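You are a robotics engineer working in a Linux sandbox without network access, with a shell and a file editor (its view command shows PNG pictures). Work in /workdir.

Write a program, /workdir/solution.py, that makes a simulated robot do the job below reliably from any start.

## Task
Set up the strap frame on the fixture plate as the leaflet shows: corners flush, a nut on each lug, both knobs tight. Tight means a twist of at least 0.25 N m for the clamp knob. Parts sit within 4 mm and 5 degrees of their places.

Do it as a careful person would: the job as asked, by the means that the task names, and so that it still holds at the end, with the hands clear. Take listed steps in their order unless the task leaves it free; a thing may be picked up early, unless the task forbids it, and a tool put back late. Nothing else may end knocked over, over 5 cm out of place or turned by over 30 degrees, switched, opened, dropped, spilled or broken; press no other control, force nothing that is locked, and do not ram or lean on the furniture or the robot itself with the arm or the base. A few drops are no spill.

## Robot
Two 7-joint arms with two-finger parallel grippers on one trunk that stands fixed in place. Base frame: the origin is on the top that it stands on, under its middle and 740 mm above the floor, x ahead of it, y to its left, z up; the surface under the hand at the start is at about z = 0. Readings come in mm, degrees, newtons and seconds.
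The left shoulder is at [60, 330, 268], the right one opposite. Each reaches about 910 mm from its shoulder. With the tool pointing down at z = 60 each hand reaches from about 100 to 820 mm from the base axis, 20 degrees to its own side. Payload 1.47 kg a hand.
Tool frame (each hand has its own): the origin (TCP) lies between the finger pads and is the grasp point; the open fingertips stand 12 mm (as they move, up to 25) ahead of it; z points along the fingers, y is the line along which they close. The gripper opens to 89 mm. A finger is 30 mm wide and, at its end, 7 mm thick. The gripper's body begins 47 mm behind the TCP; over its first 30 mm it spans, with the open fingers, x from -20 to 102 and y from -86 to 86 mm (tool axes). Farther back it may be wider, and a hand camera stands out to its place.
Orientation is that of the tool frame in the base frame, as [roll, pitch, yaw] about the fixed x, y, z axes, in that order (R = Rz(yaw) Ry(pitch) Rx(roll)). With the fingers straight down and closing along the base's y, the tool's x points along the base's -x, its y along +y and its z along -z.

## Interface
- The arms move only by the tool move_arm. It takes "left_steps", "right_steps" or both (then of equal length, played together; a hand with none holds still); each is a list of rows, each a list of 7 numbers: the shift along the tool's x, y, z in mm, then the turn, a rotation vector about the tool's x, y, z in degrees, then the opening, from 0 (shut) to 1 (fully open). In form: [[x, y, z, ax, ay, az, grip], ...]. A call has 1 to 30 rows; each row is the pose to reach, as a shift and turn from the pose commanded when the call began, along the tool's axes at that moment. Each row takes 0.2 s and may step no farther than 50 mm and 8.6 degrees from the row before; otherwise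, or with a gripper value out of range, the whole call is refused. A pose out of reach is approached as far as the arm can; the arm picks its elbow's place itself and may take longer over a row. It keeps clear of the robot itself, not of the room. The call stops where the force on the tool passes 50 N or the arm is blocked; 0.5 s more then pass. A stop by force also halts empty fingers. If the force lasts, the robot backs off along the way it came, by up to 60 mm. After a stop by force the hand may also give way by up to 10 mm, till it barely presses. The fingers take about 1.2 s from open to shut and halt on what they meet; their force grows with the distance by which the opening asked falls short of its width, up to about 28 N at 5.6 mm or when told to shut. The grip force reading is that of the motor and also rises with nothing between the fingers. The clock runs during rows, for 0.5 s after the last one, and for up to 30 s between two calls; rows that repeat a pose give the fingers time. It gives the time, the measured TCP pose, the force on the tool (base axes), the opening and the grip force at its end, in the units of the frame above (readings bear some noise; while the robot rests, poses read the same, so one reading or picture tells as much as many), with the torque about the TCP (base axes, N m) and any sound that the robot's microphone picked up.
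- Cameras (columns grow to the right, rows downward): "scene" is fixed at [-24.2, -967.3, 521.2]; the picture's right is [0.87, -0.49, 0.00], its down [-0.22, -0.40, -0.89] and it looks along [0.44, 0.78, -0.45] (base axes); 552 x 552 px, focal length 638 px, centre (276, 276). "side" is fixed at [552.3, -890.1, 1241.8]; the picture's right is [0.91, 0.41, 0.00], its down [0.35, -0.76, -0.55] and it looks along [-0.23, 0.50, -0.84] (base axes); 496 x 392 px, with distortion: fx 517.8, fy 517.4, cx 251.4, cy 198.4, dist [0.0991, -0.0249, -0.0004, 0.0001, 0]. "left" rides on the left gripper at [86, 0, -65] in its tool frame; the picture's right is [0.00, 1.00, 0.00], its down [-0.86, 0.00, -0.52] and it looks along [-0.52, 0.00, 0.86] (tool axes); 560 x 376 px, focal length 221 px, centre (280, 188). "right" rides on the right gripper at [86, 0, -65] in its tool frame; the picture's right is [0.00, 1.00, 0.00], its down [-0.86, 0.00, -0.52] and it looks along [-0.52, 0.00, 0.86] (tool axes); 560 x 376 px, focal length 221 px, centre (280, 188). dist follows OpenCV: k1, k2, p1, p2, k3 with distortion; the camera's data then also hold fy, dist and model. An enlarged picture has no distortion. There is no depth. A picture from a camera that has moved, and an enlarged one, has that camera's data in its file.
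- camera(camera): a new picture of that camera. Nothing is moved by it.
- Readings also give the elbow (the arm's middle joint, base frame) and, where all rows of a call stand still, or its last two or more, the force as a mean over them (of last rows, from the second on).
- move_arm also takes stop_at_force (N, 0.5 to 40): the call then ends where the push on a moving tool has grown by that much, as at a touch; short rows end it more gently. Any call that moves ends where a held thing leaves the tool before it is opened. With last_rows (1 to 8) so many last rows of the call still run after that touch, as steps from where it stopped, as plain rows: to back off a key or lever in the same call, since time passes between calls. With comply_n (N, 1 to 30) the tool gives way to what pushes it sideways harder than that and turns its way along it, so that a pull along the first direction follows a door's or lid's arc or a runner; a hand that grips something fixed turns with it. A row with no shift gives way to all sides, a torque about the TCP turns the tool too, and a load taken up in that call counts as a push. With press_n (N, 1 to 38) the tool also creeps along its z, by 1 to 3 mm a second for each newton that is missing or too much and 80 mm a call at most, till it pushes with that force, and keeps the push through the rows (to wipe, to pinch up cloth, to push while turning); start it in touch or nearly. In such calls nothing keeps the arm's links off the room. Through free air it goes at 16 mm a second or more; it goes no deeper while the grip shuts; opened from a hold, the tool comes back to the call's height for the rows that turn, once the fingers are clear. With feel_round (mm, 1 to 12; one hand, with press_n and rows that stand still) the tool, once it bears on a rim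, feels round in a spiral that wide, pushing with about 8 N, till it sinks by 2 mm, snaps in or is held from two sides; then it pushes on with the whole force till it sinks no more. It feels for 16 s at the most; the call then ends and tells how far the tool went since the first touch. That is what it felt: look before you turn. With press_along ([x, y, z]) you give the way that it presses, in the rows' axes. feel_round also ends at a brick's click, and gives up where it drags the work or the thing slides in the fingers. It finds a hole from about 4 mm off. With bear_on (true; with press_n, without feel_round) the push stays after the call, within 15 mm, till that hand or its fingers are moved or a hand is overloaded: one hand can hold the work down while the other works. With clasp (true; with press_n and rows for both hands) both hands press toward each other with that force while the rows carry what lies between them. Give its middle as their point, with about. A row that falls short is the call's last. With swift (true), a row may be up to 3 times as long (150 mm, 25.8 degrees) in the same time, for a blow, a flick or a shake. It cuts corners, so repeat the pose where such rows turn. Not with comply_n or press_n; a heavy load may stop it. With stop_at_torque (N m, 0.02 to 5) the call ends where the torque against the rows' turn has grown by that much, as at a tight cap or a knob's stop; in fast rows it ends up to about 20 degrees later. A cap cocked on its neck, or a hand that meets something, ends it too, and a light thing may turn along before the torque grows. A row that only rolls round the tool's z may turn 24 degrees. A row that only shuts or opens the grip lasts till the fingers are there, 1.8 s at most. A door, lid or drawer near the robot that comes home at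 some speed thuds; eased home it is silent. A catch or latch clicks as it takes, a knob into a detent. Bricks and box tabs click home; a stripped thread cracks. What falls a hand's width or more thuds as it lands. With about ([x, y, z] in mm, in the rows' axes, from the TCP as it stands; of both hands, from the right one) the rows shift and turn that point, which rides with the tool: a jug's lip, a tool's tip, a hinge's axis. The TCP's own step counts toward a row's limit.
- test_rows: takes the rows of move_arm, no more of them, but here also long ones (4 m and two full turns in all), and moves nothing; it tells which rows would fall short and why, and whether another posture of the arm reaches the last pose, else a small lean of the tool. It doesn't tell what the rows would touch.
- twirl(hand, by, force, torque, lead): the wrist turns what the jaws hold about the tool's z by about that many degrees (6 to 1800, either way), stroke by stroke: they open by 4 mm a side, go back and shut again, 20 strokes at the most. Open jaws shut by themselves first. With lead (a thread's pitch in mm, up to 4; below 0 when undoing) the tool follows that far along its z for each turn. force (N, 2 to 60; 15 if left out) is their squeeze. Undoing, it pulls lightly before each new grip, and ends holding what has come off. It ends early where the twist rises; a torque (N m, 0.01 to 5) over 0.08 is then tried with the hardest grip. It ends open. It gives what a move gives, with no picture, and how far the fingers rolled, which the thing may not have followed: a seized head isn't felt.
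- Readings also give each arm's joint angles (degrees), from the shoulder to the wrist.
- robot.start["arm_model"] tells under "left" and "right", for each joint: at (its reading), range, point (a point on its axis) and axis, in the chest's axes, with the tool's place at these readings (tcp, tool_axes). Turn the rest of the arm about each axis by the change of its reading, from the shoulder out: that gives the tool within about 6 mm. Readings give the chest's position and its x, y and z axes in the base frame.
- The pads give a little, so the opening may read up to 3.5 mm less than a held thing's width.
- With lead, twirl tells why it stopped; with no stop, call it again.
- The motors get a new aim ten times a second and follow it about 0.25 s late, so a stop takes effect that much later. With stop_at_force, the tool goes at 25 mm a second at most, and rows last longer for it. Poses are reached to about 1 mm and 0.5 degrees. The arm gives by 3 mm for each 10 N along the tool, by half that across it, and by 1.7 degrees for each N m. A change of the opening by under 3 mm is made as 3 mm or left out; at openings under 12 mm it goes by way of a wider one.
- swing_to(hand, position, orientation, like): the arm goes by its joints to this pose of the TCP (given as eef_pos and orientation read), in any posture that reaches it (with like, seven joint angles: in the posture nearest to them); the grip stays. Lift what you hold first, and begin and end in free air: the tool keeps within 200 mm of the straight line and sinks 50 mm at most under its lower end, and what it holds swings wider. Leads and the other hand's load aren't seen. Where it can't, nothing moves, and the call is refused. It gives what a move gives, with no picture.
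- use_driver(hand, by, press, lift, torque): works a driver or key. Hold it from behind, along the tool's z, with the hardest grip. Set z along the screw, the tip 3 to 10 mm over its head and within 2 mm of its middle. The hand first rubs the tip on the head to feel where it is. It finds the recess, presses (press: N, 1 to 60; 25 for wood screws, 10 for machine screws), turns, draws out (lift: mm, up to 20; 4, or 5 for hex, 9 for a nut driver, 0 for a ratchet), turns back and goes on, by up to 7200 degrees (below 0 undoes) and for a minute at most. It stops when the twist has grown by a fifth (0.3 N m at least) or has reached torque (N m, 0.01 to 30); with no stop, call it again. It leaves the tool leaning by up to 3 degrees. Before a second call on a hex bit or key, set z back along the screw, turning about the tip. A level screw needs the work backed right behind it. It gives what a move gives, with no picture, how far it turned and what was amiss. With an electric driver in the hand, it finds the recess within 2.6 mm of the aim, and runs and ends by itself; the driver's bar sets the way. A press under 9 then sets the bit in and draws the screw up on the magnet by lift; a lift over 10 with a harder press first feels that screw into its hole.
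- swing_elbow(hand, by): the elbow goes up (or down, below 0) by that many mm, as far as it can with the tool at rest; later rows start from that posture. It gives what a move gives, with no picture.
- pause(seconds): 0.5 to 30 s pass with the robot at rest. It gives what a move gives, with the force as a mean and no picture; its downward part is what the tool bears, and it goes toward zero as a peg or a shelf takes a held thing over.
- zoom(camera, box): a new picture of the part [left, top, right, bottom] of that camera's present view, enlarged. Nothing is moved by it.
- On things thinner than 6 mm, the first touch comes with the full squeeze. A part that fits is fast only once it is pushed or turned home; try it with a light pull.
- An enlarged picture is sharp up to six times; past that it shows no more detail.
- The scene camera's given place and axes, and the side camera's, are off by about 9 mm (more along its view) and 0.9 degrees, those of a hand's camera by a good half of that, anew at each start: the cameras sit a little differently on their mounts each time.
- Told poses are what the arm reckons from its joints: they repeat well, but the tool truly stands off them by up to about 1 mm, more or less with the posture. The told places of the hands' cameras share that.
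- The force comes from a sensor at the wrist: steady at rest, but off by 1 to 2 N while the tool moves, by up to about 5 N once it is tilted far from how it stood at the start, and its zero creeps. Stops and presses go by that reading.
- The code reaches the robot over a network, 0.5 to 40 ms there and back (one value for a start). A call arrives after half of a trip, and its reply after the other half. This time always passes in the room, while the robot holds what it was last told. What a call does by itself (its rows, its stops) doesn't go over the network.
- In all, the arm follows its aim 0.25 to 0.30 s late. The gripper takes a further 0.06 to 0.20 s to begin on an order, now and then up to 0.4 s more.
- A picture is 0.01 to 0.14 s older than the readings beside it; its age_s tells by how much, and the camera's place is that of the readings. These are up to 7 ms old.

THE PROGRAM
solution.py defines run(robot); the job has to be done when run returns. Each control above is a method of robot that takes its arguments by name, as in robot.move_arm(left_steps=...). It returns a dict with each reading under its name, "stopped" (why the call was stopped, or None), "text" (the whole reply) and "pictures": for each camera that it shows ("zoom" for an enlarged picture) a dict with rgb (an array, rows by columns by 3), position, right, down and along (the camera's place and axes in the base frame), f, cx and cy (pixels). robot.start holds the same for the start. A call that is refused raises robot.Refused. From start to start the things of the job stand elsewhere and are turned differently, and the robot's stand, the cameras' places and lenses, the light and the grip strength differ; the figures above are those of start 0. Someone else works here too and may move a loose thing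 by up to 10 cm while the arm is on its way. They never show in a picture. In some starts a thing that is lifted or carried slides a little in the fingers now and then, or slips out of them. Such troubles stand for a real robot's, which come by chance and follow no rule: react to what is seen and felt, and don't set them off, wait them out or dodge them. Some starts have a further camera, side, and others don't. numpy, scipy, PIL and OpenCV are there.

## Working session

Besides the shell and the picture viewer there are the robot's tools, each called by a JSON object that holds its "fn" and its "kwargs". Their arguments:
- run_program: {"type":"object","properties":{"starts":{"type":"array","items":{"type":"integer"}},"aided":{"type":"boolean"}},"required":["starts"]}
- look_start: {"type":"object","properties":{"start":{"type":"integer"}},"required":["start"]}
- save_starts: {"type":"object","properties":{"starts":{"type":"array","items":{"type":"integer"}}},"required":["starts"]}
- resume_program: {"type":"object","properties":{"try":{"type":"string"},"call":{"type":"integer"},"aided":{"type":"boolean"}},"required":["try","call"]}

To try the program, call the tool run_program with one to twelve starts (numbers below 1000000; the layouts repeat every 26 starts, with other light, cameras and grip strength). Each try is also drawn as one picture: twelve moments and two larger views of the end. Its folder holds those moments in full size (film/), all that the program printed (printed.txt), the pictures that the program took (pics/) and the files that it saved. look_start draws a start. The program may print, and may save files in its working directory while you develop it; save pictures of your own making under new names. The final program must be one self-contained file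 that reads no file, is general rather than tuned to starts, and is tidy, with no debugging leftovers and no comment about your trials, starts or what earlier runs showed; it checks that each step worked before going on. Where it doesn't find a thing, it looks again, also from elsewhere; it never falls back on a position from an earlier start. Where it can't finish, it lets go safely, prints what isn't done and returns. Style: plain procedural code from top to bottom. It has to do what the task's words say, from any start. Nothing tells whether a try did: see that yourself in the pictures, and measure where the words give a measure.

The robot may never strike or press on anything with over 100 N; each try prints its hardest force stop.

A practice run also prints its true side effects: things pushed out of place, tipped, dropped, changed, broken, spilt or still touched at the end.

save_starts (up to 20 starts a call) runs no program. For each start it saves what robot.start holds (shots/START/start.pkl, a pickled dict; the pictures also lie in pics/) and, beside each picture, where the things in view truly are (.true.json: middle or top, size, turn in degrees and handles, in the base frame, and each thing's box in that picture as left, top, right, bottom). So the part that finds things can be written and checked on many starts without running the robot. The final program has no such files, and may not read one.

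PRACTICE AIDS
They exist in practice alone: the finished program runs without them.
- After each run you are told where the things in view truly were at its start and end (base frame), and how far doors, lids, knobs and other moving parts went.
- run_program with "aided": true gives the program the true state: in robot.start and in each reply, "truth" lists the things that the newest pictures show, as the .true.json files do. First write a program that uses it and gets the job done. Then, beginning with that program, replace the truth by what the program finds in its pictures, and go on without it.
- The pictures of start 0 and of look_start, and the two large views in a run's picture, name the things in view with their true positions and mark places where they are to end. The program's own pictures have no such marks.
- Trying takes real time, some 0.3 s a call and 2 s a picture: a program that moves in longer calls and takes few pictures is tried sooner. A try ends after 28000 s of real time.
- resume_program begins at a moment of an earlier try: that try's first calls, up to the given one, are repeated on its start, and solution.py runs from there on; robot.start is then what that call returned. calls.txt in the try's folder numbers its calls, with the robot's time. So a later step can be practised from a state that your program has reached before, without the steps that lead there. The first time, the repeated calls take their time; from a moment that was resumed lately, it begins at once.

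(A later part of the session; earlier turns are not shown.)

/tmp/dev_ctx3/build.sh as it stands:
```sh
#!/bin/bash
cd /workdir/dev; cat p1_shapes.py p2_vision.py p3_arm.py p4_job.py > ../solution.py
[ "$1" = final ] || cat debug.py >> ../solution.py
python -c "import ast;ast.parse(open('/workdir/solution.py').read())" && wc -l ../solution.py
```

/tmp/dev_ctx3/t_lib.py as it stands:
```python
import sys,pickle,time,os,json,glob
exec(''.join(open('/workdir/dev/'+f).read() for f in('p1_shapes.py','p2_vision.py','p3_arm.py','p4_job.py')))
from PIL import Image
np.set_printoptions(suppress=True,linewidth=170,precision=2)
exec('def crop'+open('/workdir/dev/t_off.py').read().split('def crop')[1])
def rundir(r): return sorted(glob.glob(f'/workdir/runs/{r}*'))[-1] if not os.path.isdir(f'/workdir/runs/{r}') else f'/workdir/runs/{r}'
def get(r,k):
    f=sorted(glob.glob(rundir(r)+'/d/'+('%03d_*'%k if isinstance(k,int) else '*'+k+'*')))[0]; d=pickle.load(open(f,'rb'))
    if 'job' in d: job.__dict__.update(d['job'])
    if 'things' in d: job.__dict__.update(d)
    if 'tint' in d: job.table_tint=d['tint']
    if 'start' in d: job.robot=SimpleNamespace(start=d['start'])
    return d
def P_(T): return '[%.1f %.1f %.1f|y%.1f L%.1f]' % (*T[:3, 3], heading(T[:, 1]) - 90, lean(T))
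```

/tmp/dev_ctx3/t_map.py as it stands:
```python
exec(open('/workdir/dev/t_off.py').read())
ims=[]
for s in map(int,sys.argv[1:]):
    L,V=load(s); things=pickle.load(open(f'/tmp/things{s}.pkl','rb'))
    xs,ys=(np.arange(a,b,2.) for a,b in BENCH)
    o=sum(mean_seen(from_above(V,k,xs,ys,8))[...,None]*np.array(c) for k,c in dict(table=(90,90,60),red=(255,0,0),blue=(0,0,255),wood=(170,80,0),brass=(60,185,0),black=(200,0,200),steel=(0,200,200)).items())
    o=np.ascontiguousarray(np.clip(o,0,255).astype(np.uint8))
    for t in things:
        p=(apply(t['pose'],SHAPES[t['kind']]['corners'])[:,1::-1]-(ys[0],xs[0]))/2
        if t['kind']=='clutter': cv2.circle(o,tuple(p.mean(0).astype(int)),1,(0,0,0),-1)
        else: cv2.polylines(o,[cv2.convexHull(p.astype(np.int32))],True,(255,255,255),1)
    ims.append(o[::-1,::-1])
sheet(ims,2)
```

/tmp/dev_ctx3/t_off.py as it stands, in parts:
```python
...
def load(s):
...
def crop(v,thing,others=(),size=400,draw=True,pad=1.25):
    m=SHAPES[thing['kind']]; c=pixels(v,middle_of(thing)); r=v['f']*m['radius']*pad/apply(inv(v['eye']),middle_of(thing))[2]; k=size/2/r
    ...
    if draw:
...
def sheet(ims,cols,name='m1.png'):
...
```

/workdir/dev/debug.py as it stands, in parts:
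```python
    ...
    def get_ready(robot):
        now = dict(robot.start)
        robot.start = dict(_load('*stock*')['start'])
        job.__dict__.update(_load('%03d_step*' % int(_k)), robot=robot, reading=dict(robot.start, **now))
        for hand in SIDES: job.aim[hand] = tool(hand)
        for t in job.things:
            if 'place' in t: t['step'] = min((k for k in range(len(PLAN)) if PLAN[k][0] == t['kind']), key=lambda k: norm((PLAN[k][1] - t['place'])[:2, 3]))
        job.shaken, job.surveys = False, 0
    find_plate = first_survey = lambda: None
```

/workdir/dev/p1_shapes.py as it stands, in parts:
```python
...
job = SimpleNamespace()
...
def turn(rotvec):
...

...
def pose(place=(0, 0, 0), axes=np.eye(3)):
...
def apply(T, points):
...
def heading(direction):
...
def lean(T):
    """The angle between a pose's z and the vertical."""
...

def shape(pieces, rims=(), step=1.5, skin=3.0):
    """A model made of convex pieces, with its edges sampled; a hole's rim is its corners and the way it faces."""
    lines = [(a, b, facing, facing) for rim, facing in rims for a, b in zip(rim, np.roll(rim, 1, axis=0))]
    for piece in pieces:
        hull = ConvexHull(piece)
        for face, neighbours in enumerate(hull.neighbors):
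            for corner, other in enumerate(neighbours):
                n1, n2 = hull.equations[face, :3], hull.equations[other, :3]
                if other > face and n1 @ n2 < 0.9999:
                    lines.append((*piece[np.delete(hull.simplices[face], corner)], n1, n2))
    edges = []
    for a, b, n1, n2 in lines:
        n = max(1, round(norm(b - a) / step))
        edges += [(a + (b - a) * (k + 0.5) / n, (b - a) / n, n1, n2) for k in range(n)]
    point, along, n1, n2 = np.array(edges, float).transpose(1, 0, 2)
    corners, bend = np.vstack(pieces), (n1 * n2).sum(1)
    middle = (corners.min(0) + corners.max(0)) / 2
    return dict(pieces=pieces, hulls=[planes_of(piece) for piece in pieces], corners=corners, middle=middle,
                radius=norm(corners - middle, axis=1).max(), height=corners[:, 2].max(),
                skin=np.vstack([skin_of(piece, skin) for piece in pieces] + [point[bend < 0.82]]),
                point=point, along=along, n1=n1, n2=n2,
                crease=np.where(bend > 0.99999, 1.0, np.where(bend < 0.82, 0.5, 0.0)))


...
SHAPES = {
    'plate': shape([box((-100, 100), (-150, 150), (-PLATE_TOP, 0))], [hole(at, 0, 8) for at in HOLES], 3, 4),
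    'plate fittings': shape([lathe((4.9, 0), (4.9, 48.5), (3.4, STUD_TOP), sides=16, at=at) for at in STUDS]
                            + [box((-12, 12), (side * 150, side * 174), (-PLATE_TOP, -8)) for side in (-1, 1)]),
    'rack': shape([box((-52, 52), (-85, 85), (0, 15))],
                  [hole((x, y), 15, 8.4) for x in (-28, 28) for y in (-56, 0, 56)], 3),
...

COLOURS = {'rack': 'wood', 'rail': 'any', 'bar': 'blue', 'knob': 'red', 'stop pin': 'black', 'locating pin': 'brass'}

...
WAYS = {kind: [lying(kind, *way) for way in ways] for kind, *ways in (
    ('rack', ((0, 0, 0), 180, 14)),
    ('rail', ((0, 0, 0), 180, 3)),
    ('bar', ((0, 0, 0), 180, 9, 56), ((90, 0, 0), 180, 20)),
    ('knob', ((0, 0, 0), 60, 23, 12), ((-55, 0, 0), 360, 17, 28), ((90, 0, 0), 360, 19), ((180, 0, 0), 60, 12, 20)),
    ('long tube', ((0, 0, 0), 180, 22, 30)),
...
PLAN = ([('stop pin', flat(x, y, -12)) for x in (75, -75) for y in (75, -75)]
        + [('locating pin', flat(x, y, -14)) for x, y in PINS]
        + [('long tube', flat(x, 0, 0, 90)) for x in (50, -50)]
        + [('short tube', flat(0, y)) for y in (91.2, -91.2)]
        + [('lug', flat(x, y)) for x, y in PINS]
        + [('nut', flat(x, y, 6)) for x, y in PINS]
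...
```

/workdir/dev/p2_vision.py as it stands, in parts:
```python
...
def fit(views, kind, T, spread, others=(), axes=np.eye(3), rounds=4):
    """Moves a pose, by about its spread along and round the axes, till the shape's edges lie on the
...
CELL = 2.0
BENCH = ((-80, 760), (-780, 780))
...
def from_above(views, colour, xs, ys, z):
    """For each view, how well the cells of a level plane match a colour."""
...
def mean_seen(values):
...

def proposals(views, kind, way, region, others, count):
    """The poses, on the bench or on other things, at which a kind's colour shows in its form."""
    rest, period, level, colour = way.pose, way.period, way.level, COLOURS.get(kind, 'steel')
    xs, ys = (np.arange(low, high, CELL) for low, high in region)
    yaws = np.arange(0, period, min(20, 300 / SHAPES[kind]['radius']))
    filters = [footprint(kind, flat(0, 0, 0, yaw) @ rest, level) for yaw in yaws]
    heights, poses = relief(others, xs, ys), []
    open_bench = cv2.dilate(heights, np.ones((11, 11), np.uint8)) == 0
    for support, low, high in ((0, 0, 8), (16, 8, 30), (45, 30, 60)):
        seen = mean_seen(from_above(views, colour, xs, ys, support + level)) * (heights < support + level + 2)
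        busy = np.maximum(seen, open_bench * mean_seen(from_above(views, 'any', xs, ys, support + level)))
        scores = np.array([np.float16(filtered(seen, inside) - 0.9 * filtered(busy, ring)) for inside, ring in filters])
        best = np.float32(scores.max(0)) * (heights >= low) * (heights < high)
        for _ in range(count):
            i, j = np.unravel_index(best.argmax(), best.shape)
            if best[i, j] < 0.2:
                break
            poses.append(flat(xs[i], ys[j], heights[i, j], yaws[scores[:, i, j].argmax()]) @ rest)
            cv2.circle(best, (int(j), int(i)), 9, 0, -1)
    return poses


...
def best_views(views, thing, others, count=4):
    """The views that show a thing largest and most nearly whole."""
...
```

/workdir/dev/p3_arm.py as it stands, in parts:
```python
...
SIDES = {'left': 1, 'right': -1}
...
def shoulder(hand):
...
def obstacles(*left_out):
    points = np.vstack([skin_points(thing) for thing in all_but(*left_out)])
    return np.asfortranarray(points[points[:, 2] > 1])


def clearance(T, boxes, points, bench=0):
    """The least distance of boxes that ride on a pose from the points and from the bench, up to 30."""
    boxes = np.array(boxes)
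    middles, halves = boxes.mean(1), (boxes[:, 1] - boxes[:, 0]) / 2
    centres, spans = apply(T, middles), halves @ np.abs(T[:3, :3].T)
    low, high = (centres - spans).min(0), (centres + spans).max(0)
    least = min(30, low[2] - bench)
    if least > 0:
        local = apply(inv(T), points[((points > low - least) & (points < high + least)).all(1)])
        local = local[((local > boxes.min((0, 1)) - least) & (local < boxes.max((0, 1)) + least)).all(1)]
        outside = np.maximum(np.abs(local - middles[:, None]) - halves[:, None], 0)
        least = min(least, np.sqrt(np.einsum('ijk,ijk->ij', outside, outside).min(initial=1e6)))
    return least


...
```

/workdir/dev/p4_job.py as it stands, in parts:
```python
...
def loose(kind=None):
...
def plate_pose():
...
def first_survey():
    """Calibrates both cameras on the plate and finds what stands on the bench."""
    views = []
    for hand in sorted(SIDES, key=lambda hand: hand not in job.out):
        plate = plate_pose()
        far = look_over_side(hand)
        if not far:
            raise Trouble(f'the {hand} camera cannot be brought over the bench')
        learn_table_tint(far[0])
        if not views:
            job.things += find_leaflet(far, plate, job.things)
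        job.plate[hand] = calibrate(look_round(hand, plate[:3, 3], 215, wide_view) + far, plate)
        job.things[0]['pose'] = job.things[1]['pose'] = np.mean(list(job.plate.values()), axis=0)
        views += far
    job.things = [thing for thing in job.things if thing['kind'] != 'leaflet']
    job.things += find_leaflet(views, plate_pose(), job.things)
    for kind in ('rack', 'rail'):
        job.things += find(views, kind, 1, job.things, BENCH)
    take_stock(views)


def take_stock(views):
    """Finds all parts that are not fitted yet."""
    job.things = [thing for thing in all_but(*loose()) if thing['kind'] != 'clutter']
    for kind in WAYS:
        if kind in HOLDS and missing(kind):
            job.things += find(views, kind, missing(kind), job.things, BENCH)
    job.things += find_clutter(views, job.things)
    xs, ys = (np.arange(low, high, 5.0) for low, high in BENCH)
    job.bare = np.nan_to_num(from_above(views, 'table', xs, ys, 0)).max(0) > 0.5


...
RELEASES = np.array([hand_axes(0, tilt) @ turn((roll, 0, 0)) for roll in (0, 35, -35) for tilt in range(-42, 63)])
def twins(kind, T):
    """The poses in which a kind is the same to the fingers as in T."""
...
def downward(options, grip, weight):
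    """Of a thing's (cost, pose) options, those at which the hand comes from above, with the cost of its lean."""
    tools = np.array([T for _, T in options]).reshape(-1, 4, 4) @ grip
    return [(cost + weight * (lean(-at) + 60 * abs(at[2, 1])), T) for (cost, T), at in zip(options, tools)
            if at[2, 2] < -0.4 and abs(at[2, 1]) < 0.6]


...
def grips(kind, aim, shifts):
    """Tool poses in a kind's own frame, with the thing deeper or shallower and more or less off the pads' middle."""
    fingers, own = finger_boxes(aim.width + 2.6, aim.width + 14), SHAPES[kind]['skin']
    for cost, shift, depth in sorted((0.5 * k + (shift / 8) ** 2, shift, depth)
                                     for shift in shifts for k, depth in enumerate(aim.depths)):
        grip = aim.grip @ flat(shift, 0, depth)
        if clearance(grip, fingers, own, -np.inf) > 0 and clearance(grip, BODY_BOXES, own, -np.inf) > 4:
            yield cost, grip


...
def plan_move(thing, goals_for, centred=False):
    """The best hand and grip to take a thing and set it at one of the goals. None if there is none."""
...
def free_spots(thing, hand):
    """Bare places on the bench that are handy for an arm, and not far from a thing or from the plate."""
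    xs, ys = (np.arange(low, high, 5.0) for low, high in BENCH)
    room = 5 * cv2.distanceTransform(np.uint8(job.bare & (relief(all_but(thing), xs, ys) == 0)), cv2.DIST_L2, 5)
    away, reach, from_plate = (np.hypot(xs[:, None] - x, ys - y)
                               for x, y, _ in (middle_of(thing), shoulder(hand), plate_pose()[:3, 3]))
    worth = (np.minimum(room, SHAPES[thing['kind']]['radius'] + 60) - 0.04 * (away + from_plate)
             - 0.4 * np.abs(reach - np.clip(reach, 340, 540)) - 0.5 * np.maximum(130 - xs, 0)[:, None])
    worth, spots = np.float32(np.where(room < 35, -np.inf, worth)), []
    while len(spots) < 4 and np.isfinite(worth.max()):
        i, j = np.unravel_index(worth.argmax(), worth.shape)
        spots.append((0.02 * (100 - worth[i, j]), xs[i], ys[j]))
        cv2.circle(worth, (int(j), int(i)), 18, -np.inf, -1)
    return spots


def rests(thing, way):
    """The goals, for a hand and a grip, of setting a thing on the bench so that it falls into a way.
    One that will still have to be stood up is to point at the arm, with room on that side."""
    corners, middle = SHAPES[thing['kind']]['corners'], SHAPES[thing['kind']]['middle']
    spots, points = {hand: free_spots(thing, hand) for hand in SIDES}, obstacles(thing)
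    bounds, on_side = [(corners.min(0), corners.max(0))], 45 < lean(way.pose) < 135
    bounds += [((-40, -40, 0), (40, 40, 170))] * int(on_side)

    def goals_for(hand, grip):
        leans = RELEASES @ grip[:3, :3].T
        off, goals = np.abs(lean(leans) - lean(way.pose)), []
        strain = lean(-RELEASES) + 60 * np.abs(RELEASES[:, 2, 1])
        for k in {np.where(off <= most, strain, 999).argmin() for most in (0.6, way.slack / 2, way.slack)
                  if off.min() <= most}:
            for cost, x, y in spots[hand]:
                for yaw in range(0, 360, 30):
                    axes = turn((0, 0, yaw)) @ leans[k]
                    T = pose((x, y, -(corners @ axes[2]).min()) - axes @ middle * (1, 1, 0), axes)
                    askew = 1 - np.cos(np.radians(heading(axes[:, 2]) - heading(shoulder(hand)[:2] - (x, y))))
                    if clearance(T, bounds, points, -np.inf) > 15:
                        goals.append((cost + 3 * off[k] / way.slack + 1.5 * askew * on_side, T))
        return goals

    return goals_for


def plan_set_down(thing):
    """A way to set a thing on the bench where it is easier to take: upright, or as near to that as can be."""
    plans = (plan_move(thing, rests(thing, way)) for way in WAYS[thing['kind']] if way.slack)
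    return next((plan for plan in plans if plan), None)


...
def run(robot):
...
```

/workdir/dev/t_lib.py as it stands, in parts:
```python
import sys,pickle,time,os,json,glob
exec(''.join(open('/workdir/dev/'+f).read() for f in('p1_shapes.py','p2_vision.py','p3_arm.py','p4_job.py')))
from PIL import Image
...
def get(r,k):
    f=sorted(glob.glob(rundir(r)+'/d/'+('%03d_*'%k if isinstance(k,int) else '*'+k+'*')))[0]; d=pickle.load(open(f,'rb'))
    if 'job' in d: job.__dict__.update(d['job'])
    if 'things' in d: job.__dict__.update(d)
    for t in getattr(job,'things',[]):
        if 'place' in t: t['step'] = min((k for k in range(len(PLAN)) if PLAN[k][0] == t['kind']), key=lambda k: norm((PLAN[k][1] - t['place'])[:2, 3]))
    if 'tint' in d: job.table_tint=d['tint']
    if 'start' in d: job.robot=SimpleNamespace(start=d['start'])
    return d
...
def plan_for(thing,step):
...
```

```bash
cd /workdir/dev && cat > ed.py <<'E'
def sub(f,a,b,n=1):
    f='/workdir/dev/'+f; s=open(f).read(); assert s.count(a)>=1,(f,a[:60]); assert n==0 or s.count(a)==1,('many',a[:60]); open(f,'w').write(s.replace(a,b))
def between(f,a,b,new):
    f='/workdir/dev/'+f; s=open(f).read(); i=s.index(a); j=s.index(b,i) if b else len(s); open(f,'w').write(s[:i]+new+s[j:])
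E
python - <<'E'
from ed import *
between('p4_job.py',"    corners, middle = SHAPES[thing['kind']]['corners'], SHAPES[thing['kind']]['middle']\n    spots","def plan_set_down",'''    corners, middle = SHAPES[thing['kind']]['corners'], SHAPES[thing['kind']]['middle']
    points, on_side, spots = obstacles(thing), 45 < lean(way.pose) < 135, {hand: [] for hand in SIDES}
    bounds = [(corners.min(0), corners.max(0))] + [((-40, -40, 0), (40, 40, 170))] * int(on_side)
    for hand in SIDES:
        for cost, x, y in free_spots(thing, hand):
            for spot in (flat(x, y, 0, yaw) for yaw in range(0, 360, 30)):
                askew = np.radians(heading((spot @ way.pose)[:, 2]) - heading(shoulder(hand)[:2] - (x, y)))
                if clearance(spot @ way.pose, bounds, points, -np.inf) > 15:
                    spots[hand].append((cost + 1.5 * (1 - np.cos(askew)) * on_side, spot))

    def goals_for(hand, grip):
        leans, axis, goals = RELEASES @ grip[:3, :3].T, 2 * on_side, []
        off, strain = np.abs(lean(leans) - lean(way.pose)), lean(-RELEASES) + 60 * np.abs(RELEASES[:, 2, 1])
        for k in {np.where(off <= most, strain, 999).argmin() for most in (0.6, way.slack / 2, way.slack)
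                  if off.min() <= most}:
            axes = turn((0, 0, heading(way.pose[:, axis]) - heading(leans[k][:, axis]))) @ leans[k]
            rest = pose((*-axes[:2] @ middle, -(corners @ axes[2]).min()), axes)
            goals += [(cost + 3 * off[k] / way.slack, spot @ rest) for cost, spot in spots[hand]]
        return goals

    return goals_for


''')
sub('p4_job.py','''    return [(cost + weight * (lean(-at) + 60 * abs(at[2, 1])), T) for (cost, T), at in zip(options, tools)
            if at[2, 2] < -0.4 and abs(at[2, 1]) < 0.6]''','''    leans, rolls = lean(-tools), np.abs(tools[:, 2, 1])
    return [(options[k][0] + weight * (leans[k] + 60 * rolls[k]), options[k][1])
            for k in np.flatnonzero((leans < 66) & (rolls < 0.6) & (tools[:, 2, 0] > -0.8))]''')
E
cd /workdir; export OMP_NUM_THREADS=1; cat > /tmp/b.py <<'E'
exec(open('/workdir/dev/t_lib.py').read())
import cProfile,pstats
get('013_start1','stock'); d=get('013_start1',61); job.things+=d['found']
cProfile.run("plan_for(d['found'][0],5)",'/tmp/prof'); pstats.Stats('/tmp/prof').sort_stats('cumtime').print_stats(12)
E
python /tmp/b.py | cut -c1-200 | grep -v "^$" | tail -18
```

```text
  locating pin [225.1 -73.2 29.2|y-200.2 L99.7] ASIDE 2+27s left cost 5.5 w16 pick [227 -74 47|y-200 L2d] -> [618.6 335.0 11.4|y-180.0 L100.0] tool [620 335 29|y-180 L2d] open 30/30 hover 0.0 grip [7.
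Fri Jan  1 11:46:14 2027    /tmp/prof
         14475690 function calls (14475679 primitive calls) in 28.951 seconds
   Ordered by: cumulative time
   List reduced from 254 to 12 due to restriction <12>
   ncalls  tottime  percall  cumtime  percall filename:lineno(function)
        1    0.000    0.000   28.951   28.951 {built-in method builtins.exec}
        1    0.000    0.000   28.951   28.951 <string>:1(<module>)
        1    0.000    0.000   28.951   28.951 <string>:20(plan_for)
        3    0.021    0.007   28.837    9.612 <string>:1185(plan_move)
        1    0.000    0.000   26.613   26.613 <string>:1254(plan_set_down)
        2    0.000    0.000   26.613   13.306 <string>:1257(<genexpr>)
        1    0.000    0.000   26.613   26.613 {built-in method builtins.next}
        3    0.002    0.001   26.613    8.871 <string>:1256(<genexpr>)
    13549    0.071    0.000   17.083    0.001 <string>:1140(room_at)
    40653   12.263    0.000   17.054    0.000 <string>:701(clearance)
     7683    0.005    0.000   13.591    0.002 {built-in method builtins.any}
    12016    0.036    0.000   13.585    0.001 <string>:1195(<genexpr>)
```

```bash
cd /workdir/dev && python - <<'E'
from ed import *
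sub('p1_shapes.py','''def shape(pieces''','''def by_y(points):
    return np.asfortranarray(points[points[:, 1].argsort()])


def shape(pieces''')
sub('p3_arm.py',"np.asfortranarray(points[points[:, 2] > 1])","by_y(points[points[:, 2] > 1])")
sub('p3_arm.py','''from the points and from the bench, up to 30."""''','''from points, sorted by y, and from the bench, up to 30."""''')
sub('p3_arm.py','''        local = apply(inv(T), points[((points''','''        points = points[slice(*np.searchsorted(points[:, 1], (low[1] - least, high[1] + least)))]
        local = apply(inv(T), points[((points''')
sub('p4_job.py',"SHAPES[kind]['skin']\n","by_y(SHAPES[kind]['skin'])\n")
E
cd /workdir; export OMP_NUM_THREADS=1; python /tmp/b.py | cut -c1-200 | grep -v "^$" | tail -18 | sed -n '1p;13,18p'; sed -i 's/LOOKS/WAYS/' dev/t_find.py; python dev/t_find.py 5 12 10 | cut -c1-700
```

```text
  locating pin [225.1 -73.2 29.2|y-200.2 L99.7] ASIDE 2+23s left cost 5.5 w16 pick [227 -74 47|y-200 L2d] -> [618.6 335.0 11.4|y-180.0 L100.0] tool [620 335 29|y-180 L2d] open 30/30 hover 0.0 grip [7.
        1    0.000    0.000   22.547   22.547 {built-in method builtins.next}
        3    0.002    0.001   22.547    7.516 <string>:1261(<genexpr>)
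    13549    0.072    0.000   12.364    0.001 <string>:1145(room_at)
    40653    7.580    0.000   12.251    0.000 <string>:705(clearance)
     7683    0.005    0.000   10.204    0.001 {built-in method builtins.any}
    12016    0.035    0.000   10.198    0.001 <string>:1200(<genexpr>)
START 5 2.0 1 rac 0.89 ; rai 0.46 ; bar 0.95 0.90 ; kno 0.83 0.75 ; lon 0.67 0.53 ; sto 0.90 0.85 0.77 e3 0.70 e3 L72 ; loc 0.80 0.79 ; lug 0.82 0.79 ; sho 0.72 0.59 ; was 0.86 0.84 ; nut 0.78 e3 0.66 ; clutter 0 48 s
START 12 5.0 1 rac 0.85 ; rai 0.47 ; bar 0.94 0.91 ; kno 0.83 0.75 ; lon 0.75 0.72 ; sto 0.87 0.83 0.82 0.66 L75 ; loc 0.77 0.71 e3 ; lug 0.81 0.75 ; sho 0.73 0.64 ; was 0.89 0.87 ; nut 0.64 0.46 ; clutter 0 50 s
START 10 4.0 1 rac 0.87 ; rai 0.46 ; bar 0.92 0.76 ; kno 0.85 0.76 ; lon 0.57 0.55 ; sto 0.88 0.86 0.77 0.69 L90 ; loc 0.85 0.84 ; lug 0.81 0.79 ; sho 0.74 0.72 ; was 0.88 0.86 ; nut 0.63 0.48 e3 ; clutter 0 48 s
```

```bash
cd /workdir; export OMP_NUM_THREADS=1; cat > dev/t_all.py <<'E'
# plans every step of the layouts found by t_find
exec(open('/workdir/dev/t_lib.py').read())
get('015_start6','stock'); job.refused=[]
for s in map(int,sys.argv[1:]):
    job.things=pickle.load(open(f'/tmp/things{s}.pkl','rb')); job.bare=np.zeros_like(job.bare); job.bare[20:-10,20:-20]=True
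    out=[]
    for step,(kind,place) in enumerate(PLAN):
        if not loose(kind): out.append('MISSING '+kind); continue
        thing=max(loose(kind),key=lambda t:t['sure']/100-lean(t['pose'])/500)
        t=time.time(); goals=[(0,T) for T in twins(kind,plate_pose()@place)]
        p=plan_move(thing,lambda h,g:goals,kind=='knob')
        if not p or p.cost>4.5: print(s,step,end=''); plan_for(thing,step)
        out.append('%.1f'%p.cost if p else 'X')
        thing.update(step=step,pose=plate_pose()@place)
    print('START',s,*out,flush=True)
E
(python dev/t_all.py 5 10 > /tmp/o1 2>&1 & python dev/t_all.py 12 > /tmp/o2 2>&1; python dev/t_find.py 9 >> /tmp/o2 2>&1; wait); cat /tmp/o1 /tmp/o2 | cut -c1-260
```

```text
5 3  stop pin [347.3 -78.8 7.7|y-7.3 L71.8] fit 8+0s right cost 9.0 w25 pick [379 -84 40|y-188 L42d] -> [256.0 105.0 6.0|y-120.0 L0.0] tool [245 87 46|y-120 L30u] open 39/39 hover 2.5 grip [ 8.4  0.  18.5]
5 6  long tube [145.2 425.2 0.0|y-184.2 L0.0] fit 4+0s left cost 5.7 w25 pick [157 424 33|y-184 L30d] -> [381.0 180.0 18.0|y90.0 L0.0] tool [381 168 51|y90 L30d] open 39/39 hover 0.0 grip [ 1.   0.  10.8]
5 12  nut [125.4 -189.9 -0.0|y0.1 L0.0] fit 2+0s left cost 4.8 w17 pick [125 -190 29|y-120 L12d] -> [356.0 305.0 24.0|y-180.0 L0.0] tool [356 305 53|y-180 L12d] open 31/24 hover 0.0 grip [5.2 0.  4.1]
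START 5 3.9 2.5 1.1 9.0 1.7 0.2 5.7 1.6 2.6 1.2 1.7 1.0 4.8 1.9 1.9 1.5 1.6 1.3 1.6 1.0
10 3  stop pin [454.3 77.3 12.5|y-1.8 L90.0] ASIDE 1+2s right cost 2.2 w25 pick [482 76 27|y-2 L0d] -> [501.0 -320.0 12.5|y-180.0 L90.0] tool [473 -320 27|y-180 L0d] open 39/39 hover 0.0 grip [11.  0. 28.]
10 15  bar [118.9 449.6 0.0|y55.3 L0.0] fit 4+0s left cost 5.6 w22 pick [122 455 31|y-125 L24d] -> [331.0 130.0 43.0|y-180.0 L0.0] tool [337 130 74|y-180 L24d] open 36/36 hover 0.0 grip [4.2 0.  7.9]
START 10 0.8 0.5 1.1 X 1.1 0.2 0.7 1.6 2.2 2.2 1.7 1.0 2.7 2.0 1.4 5.6 1.6 1.3 1.0 1.3
12 3  stop pin [346.2 -247.9 8.0|y-1.3 L74.8] fit 5+0s right cost 9.5 w25 pick [377 -254 37|y-177 L35d] -> [256.0 5.0 6.0|y90.0 L0.0] tool [256 26 44|y90 L42u] open 39/39 hover 2.5 grip [ 4.  0. 19.]
12 18  knob [279.8 -381.6 0.0|y1.4 L0.0] ASIDE 0+1s right cost 2.7 w39 pick [281 -382 35|y-194 L6d] -> [145.0 0.0 0.0|y-90.0 L0.0] tool [145 2 35|y-90 L6d] open 53/53 hover 0.0 grip [ 0.9  0.  11. ]
START 12 3.2 0.5 0.5 9.5 1.0 0.5 3.6 3.1 1.9 2.3 1.5 0.9 2.3 2.1 1.0 0.9 1.3 1.1 X 0.8
START 9 6.0 1 rac 0.88 ; rai 0.34 ; bar 0.93 0.93 ; kno 0.83 0.77 ; lon 0.64 0.61 ; sto 0.90 0.88 0.86 0.86 ; loc 0.84 0.78 ; lug 0.52 e17 0.32 e247 ; sho 0.65 0.55 ; was MISSING; nut 0.69 0.50 ; clutter 81 48 s
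```

```bash
cd /workdir; export OMP_NUM_THREADS=1; python dev/t_map.py 9 5 && cat > /tmp/a.py <<'E'
exec(open('/workdir/dev/t_off.py').read())
L,V=load(9); th=pickle.load(open('/tmp/things9.pkl','rb')); P=th[0]['pose']
r=[t for t in th if t['kind']=='rail'][0]; print((inv(P)@r['pose'])[:3,3],heading(r['pose'][:,0]))
t=dict(kind='rail',pose=P@flat(80,-312,-18)); vs=best_views(V,t,[])
print(fit(vs,'rail',t['pose'],(6,6,0,0,0,4),th[:6])[1])
sheet([crop(v,t,size=420,draw=False) for v in vs[:3]],3,'m2.png')
a=Image.open('/workdir/m1.png'); b=Image.open('/workdir/m2.png'); c=Image.new('RGB',(max(a.width,b.width),a.height+b.height)); c.paste(a,(0,0)); c.paste(b,(0,a.height)); c.save('/workdir/m1.png')
E
python /tmp/a.py
```

```text
[320.08 626.59 -18.  ] 89.88699697782367
0.48979125731041484
```

View /workdir/m1.png

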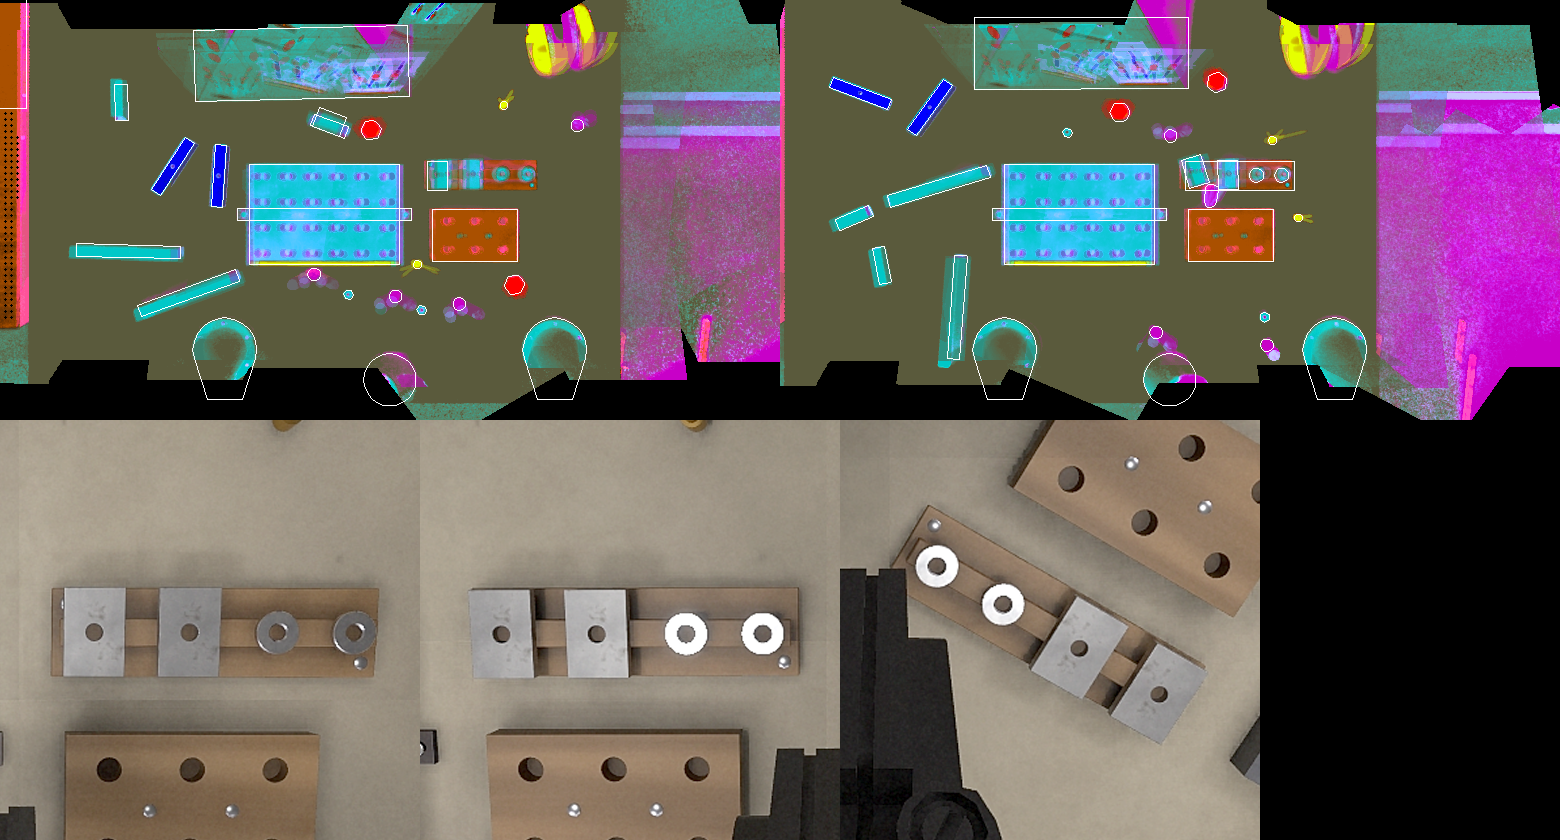

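```bash
cd /workdir/dev && python - <<'E'
from ed import *
sub('p1_shapes.py',"'rail': 'any'","'rail': 'wood'")
sub('p2_vision.py','''def proposals(views, kind''','''def bench_top(views, xs, ys):
    """The cells of the bench: all within the outline of the largest patch of its colour."""
    bare = np.uint8(mean_seen(from_above(views, 'table', xs, ys, 0)) > 0.5)
    patches, _ = cv2.findContours(cv2.morphologyEx(bare, cv2.MORPH_OPEN, np.ones((5, 5))), cv2.RETR_EXTERNAL,
                                  cv2.CHAIN_APPROX_SIMPLE)
    return cv2.fillConvexPoly(0 * bare, cv2.convexHull(max(patches, key=cv2.contourArea)), 1) > 0


def proposals(views, kind''')
sub('p2_vision.py','''    open_bench = cv2''','''    allowed = job.bench[np.ix_(*(np.clip((ticks - low) // CELL, 0, (high - low) // CELL - 1).astype(int)
                                 for ticks, (low, high) in zip((xs, ys), BENCH)))]
    open_bench = cv2''')
sub('p2_vision.py',"* (heights >= low) * (heights < high)","* (heights >= low) * (heights < high) * allowed")
sub('p4_job.py','''    for kind in ('rack', 'rail'):''','''    job.bench = bench_top(views, *(np.arange(low, high, CELL) for low, high in BENCH))
    for kind in ('rack', 'rail'):''')
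sub('p4_job.py',"np.where(room < 35, -np.inf, worth)","np.where((room < 35) | (from_plate > 470), -np.inf, worth)")
sub('t_find.py',"    for kind in WAYS:","    job.bench = bench_top(V, *(np.arange(low, high, CELL) for low, high in BENCH))\n    for kind in WAYS:")
sub('t_lib.py',"    if 'tint' in d","    if not hasattr(job,'bench'): job.bench=np.ones((420,780),bool)\n    if 'tint' in d")
sub('debug.py',"job.shaken, job.surveys = False, 0","job.shaken, job.surveys, job.bench = False, 0, getattr(job, 'bench', np.ones((420, 780), bool))")
E
cd /workdir; export OMP_NUM_THREADS=1; (python dev/t_find.py 0 1 2 3 4 5 6 > /tmp/o1 2>&1 & python dev/t_find.py 7 8 9 10 11 12 > /tmp/o2 2>&1; wait); cat /tmp/o1 /tmp/o2 | cut -c1-300; dev/build.sh
```

```text
START 0 4.0 1 rac 0.88 ; rai 0.39 ; bar 0.81 0.80 ; kno 0.70 0.70 ; lon 0.69 0.66 ; sto 0.88 0.81 0.81 0.73 ; loc 0.82 0.75 ; lug 0.32 e552 0.32 e362 ; sho 0.46 e7 0.45 ; was 0.33 MISSING; nut 0.85 0.49 ; clutter 588 45 s
START 1 0.0 1 rac 0.79 ; rai 0.32 ; bar 0.94 0.93 ; kno 0.75 0.62 ; lon 0.63 0.56 ; sto 0.81 0.78 0.73 0.69 ; loc 0.78 0.76 ; lug 0.45 e17 0.38 e113 ; sho 0.65 0.61 ; was MISSING; nut 0.74 0.64 ; clutter 400 52 s
START 2 4.0 1 rac 0.88 ; rai 0.34 ; bar 0.91 0.84 ; kno 0.81 0.78 ; lon 0.55 e5 L11 0.53 ; sto 0.89 0.88 0.85 0.83 ; loc 0.81 0.78 ; lug MISSING; sho 0.81 0.65 ; was MISSING; nut 0.73 0.70 ; clutter 852 42 s
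START 3 7.0 1 rac 0.87 ; rai 0.33 ; bar 0.86 0.79 ; kno 0.86 0.81 ; lon 0.70 0.48 ; sto 0.88 0.86 0.79 0.67 L90 ; loc 0.78 0.76 ; lug MISSING; sho 0.63 0.62 ; was MISSING; nut 0.69 0.68 ; clutter 861 48 s
START 4 9.0 1 rac 0.91 ; rai MISSING; bar 0.90 0.88 ; kno 0.83 0.82 ; lon 0.58 0.45 ; sto 0.84 0.83 0.80 0.62 ; loc 0.82 0.79 ; lug 0.33 e613 MISSING; sho 0.70 L5 0.56 ; was MISSING; nut 0.88 0.44 ; clutter 28 51 s
START 5 2.0 1 rac 0.89 ; rai MISSING; bar 0.95 0.90 ; kno 0.83 0.75 ; lon 0.67 0.53 ; sto 0.90 0.85 0.77 e3 0.35 e365 ; loc 0.80 0.79 ; lug 0.34 e656 MISSING; sho 0.69 e7 0.59 ; was MISSING; nut 0.78 e3 0.66 ; clutter 20 51 s
START 6 3.0 1 rac 0.90 ; rai 0.30 ; bar 0.88 0.85 ; kno 0.83 0.80 ; lon 0.59 e3 0.55 ; sto 0.89 0.86 0.81 0.68 ; loc 0.75 0.74 ; lug MISSING; sho 0.64 0.60 ; was MISSING; nut 0.53 0.49 e229 L90 ; clutter 25 45 s
START 7 4.0 1 rac 0.82 ; rai 0.37 ; bar 0.92 0.92 ; kno 0.81 0.80 ; lon 0.68 0.52 ; sto 0.87 0.82 0.81 0.80 ; loc 0.84 0.75 ; lug 0.31 e698 MISSING; sho 0.68 e3 L3 0.66 ; was MISSING; nut 0.78 0.67 ; clutter 489 39 s
START 8 4.0 1 rac 0.85 ; rai MISSING; bar 0.92 0.88 ; kno 0.78 0.77 ; lon 0.67 0.50 ; sto 0.86 0.84 0.83 0.78 ; loc 0.80 0.77 ; lug 0.47 e17 0.39 e546 ; sho 0.71 0.54 e6 L14 ; was MISSING; nut 0.79 0.62 ; clutter 0 45 s
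START 9 6.0 1 rac 0.88 ; rai 0.34 ; bar 0.93 0.93 ; kno 0.83 0.77 ; lon 0.64 0.61 ; sto 0.90 0.88 0.86 0.86 ; loc 0.84 0.78 ; lug 0.52 e17 0.32 e247 ; sho 0.65 0.55 ; was MISSING; nut 0.69 0.50 ; clutter 72 48 s
START 10 4.0 1 rac 0.87 ; rai MISSING; bar 0.92 0.76 ; kno 0.85 0.76 ; lon 0.57 0.55 ; sto 0.88 0.86 0.77 0.69 L90 ; loc 0.85 0.84 ; lug 0.49 e18 MISSING; sho 0.74 0.72 ; was MISSING; nut 0.63 0.48 e3 ; clutter 0 49 s
START 11 1.0 1 rac 0.86 ; rai MISSING; bar 0.78 0.63 ; kno 0.79 0.69 ; lon 0.76 0.58 ; sto 0.86 0.80 0.80 0.74 ; loc 0.78 0.76 ; lug MISSING; sho 0.70 0.63 ; was MISSING; nut 0.47 0.43 e4 L90 ; clutter 0 49 s
START 12 5.0 1 rac 0.85 ; rai 0.30 ; bar 0.94 0.91 ; kno 0.83 0.75 ; lon 0.75 0.72 ; sto 0.87 0.83 0.82 0.66 L75 ; loc 0.77 0.71 e3 ; lug 0.36 e606 MISSING; sho 0.64 0.52 e8 ; was MISSING; nut 0.64 0.46 ; clutter 0 56 s
1698 ../solution.py
```

```bash
cd /workdir; export OMP_NUM_THREADS=1; sed -i "s/'rail': 'wood'/'rail': 'any'/" dev/p1_shapes.py; cat > /tmp/a.py <<'E'
exec(open('/workdir/dev/t_off.py').read())
ims=[]
for s in (0,2,3,9):
    L,V=load(s); xs,ys=(np.arange(a,b,2.) for a,b in BENCH)
    m=bench_top(V,xs,ys); t=mean_seen(from_above(V,'table',xs,ys,0))
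    o=np.ascontiguousarray(np.dstack([t*200,m*120,t*0]).astype(np.uint8))
    for t in pickle.load(open(f'/tmp/things{s}.pkl','rb')):
        p=(apply(t['pose'],SHAPES[t['kind']]['corners'])[:,1::-1]-(ys[0],xs[0]))/2
        if t['kind']=='clutter': cv2.circle(o,tuple(p.mean(0).astype(int)),1,(0,0,255),-1)
        else: cv2.polylines(o,[cv2.convexHull(p.astype(np.int32))],True,(255,255,255),1)
    ims.append(cv2.resize(o[::-1,::-1],None,fx=.75,fy=.75,interpolation=cv2.INTER_AREA))
sheet(ims,2)
E
python /tmp/a.py
```

```text
(no output)
```

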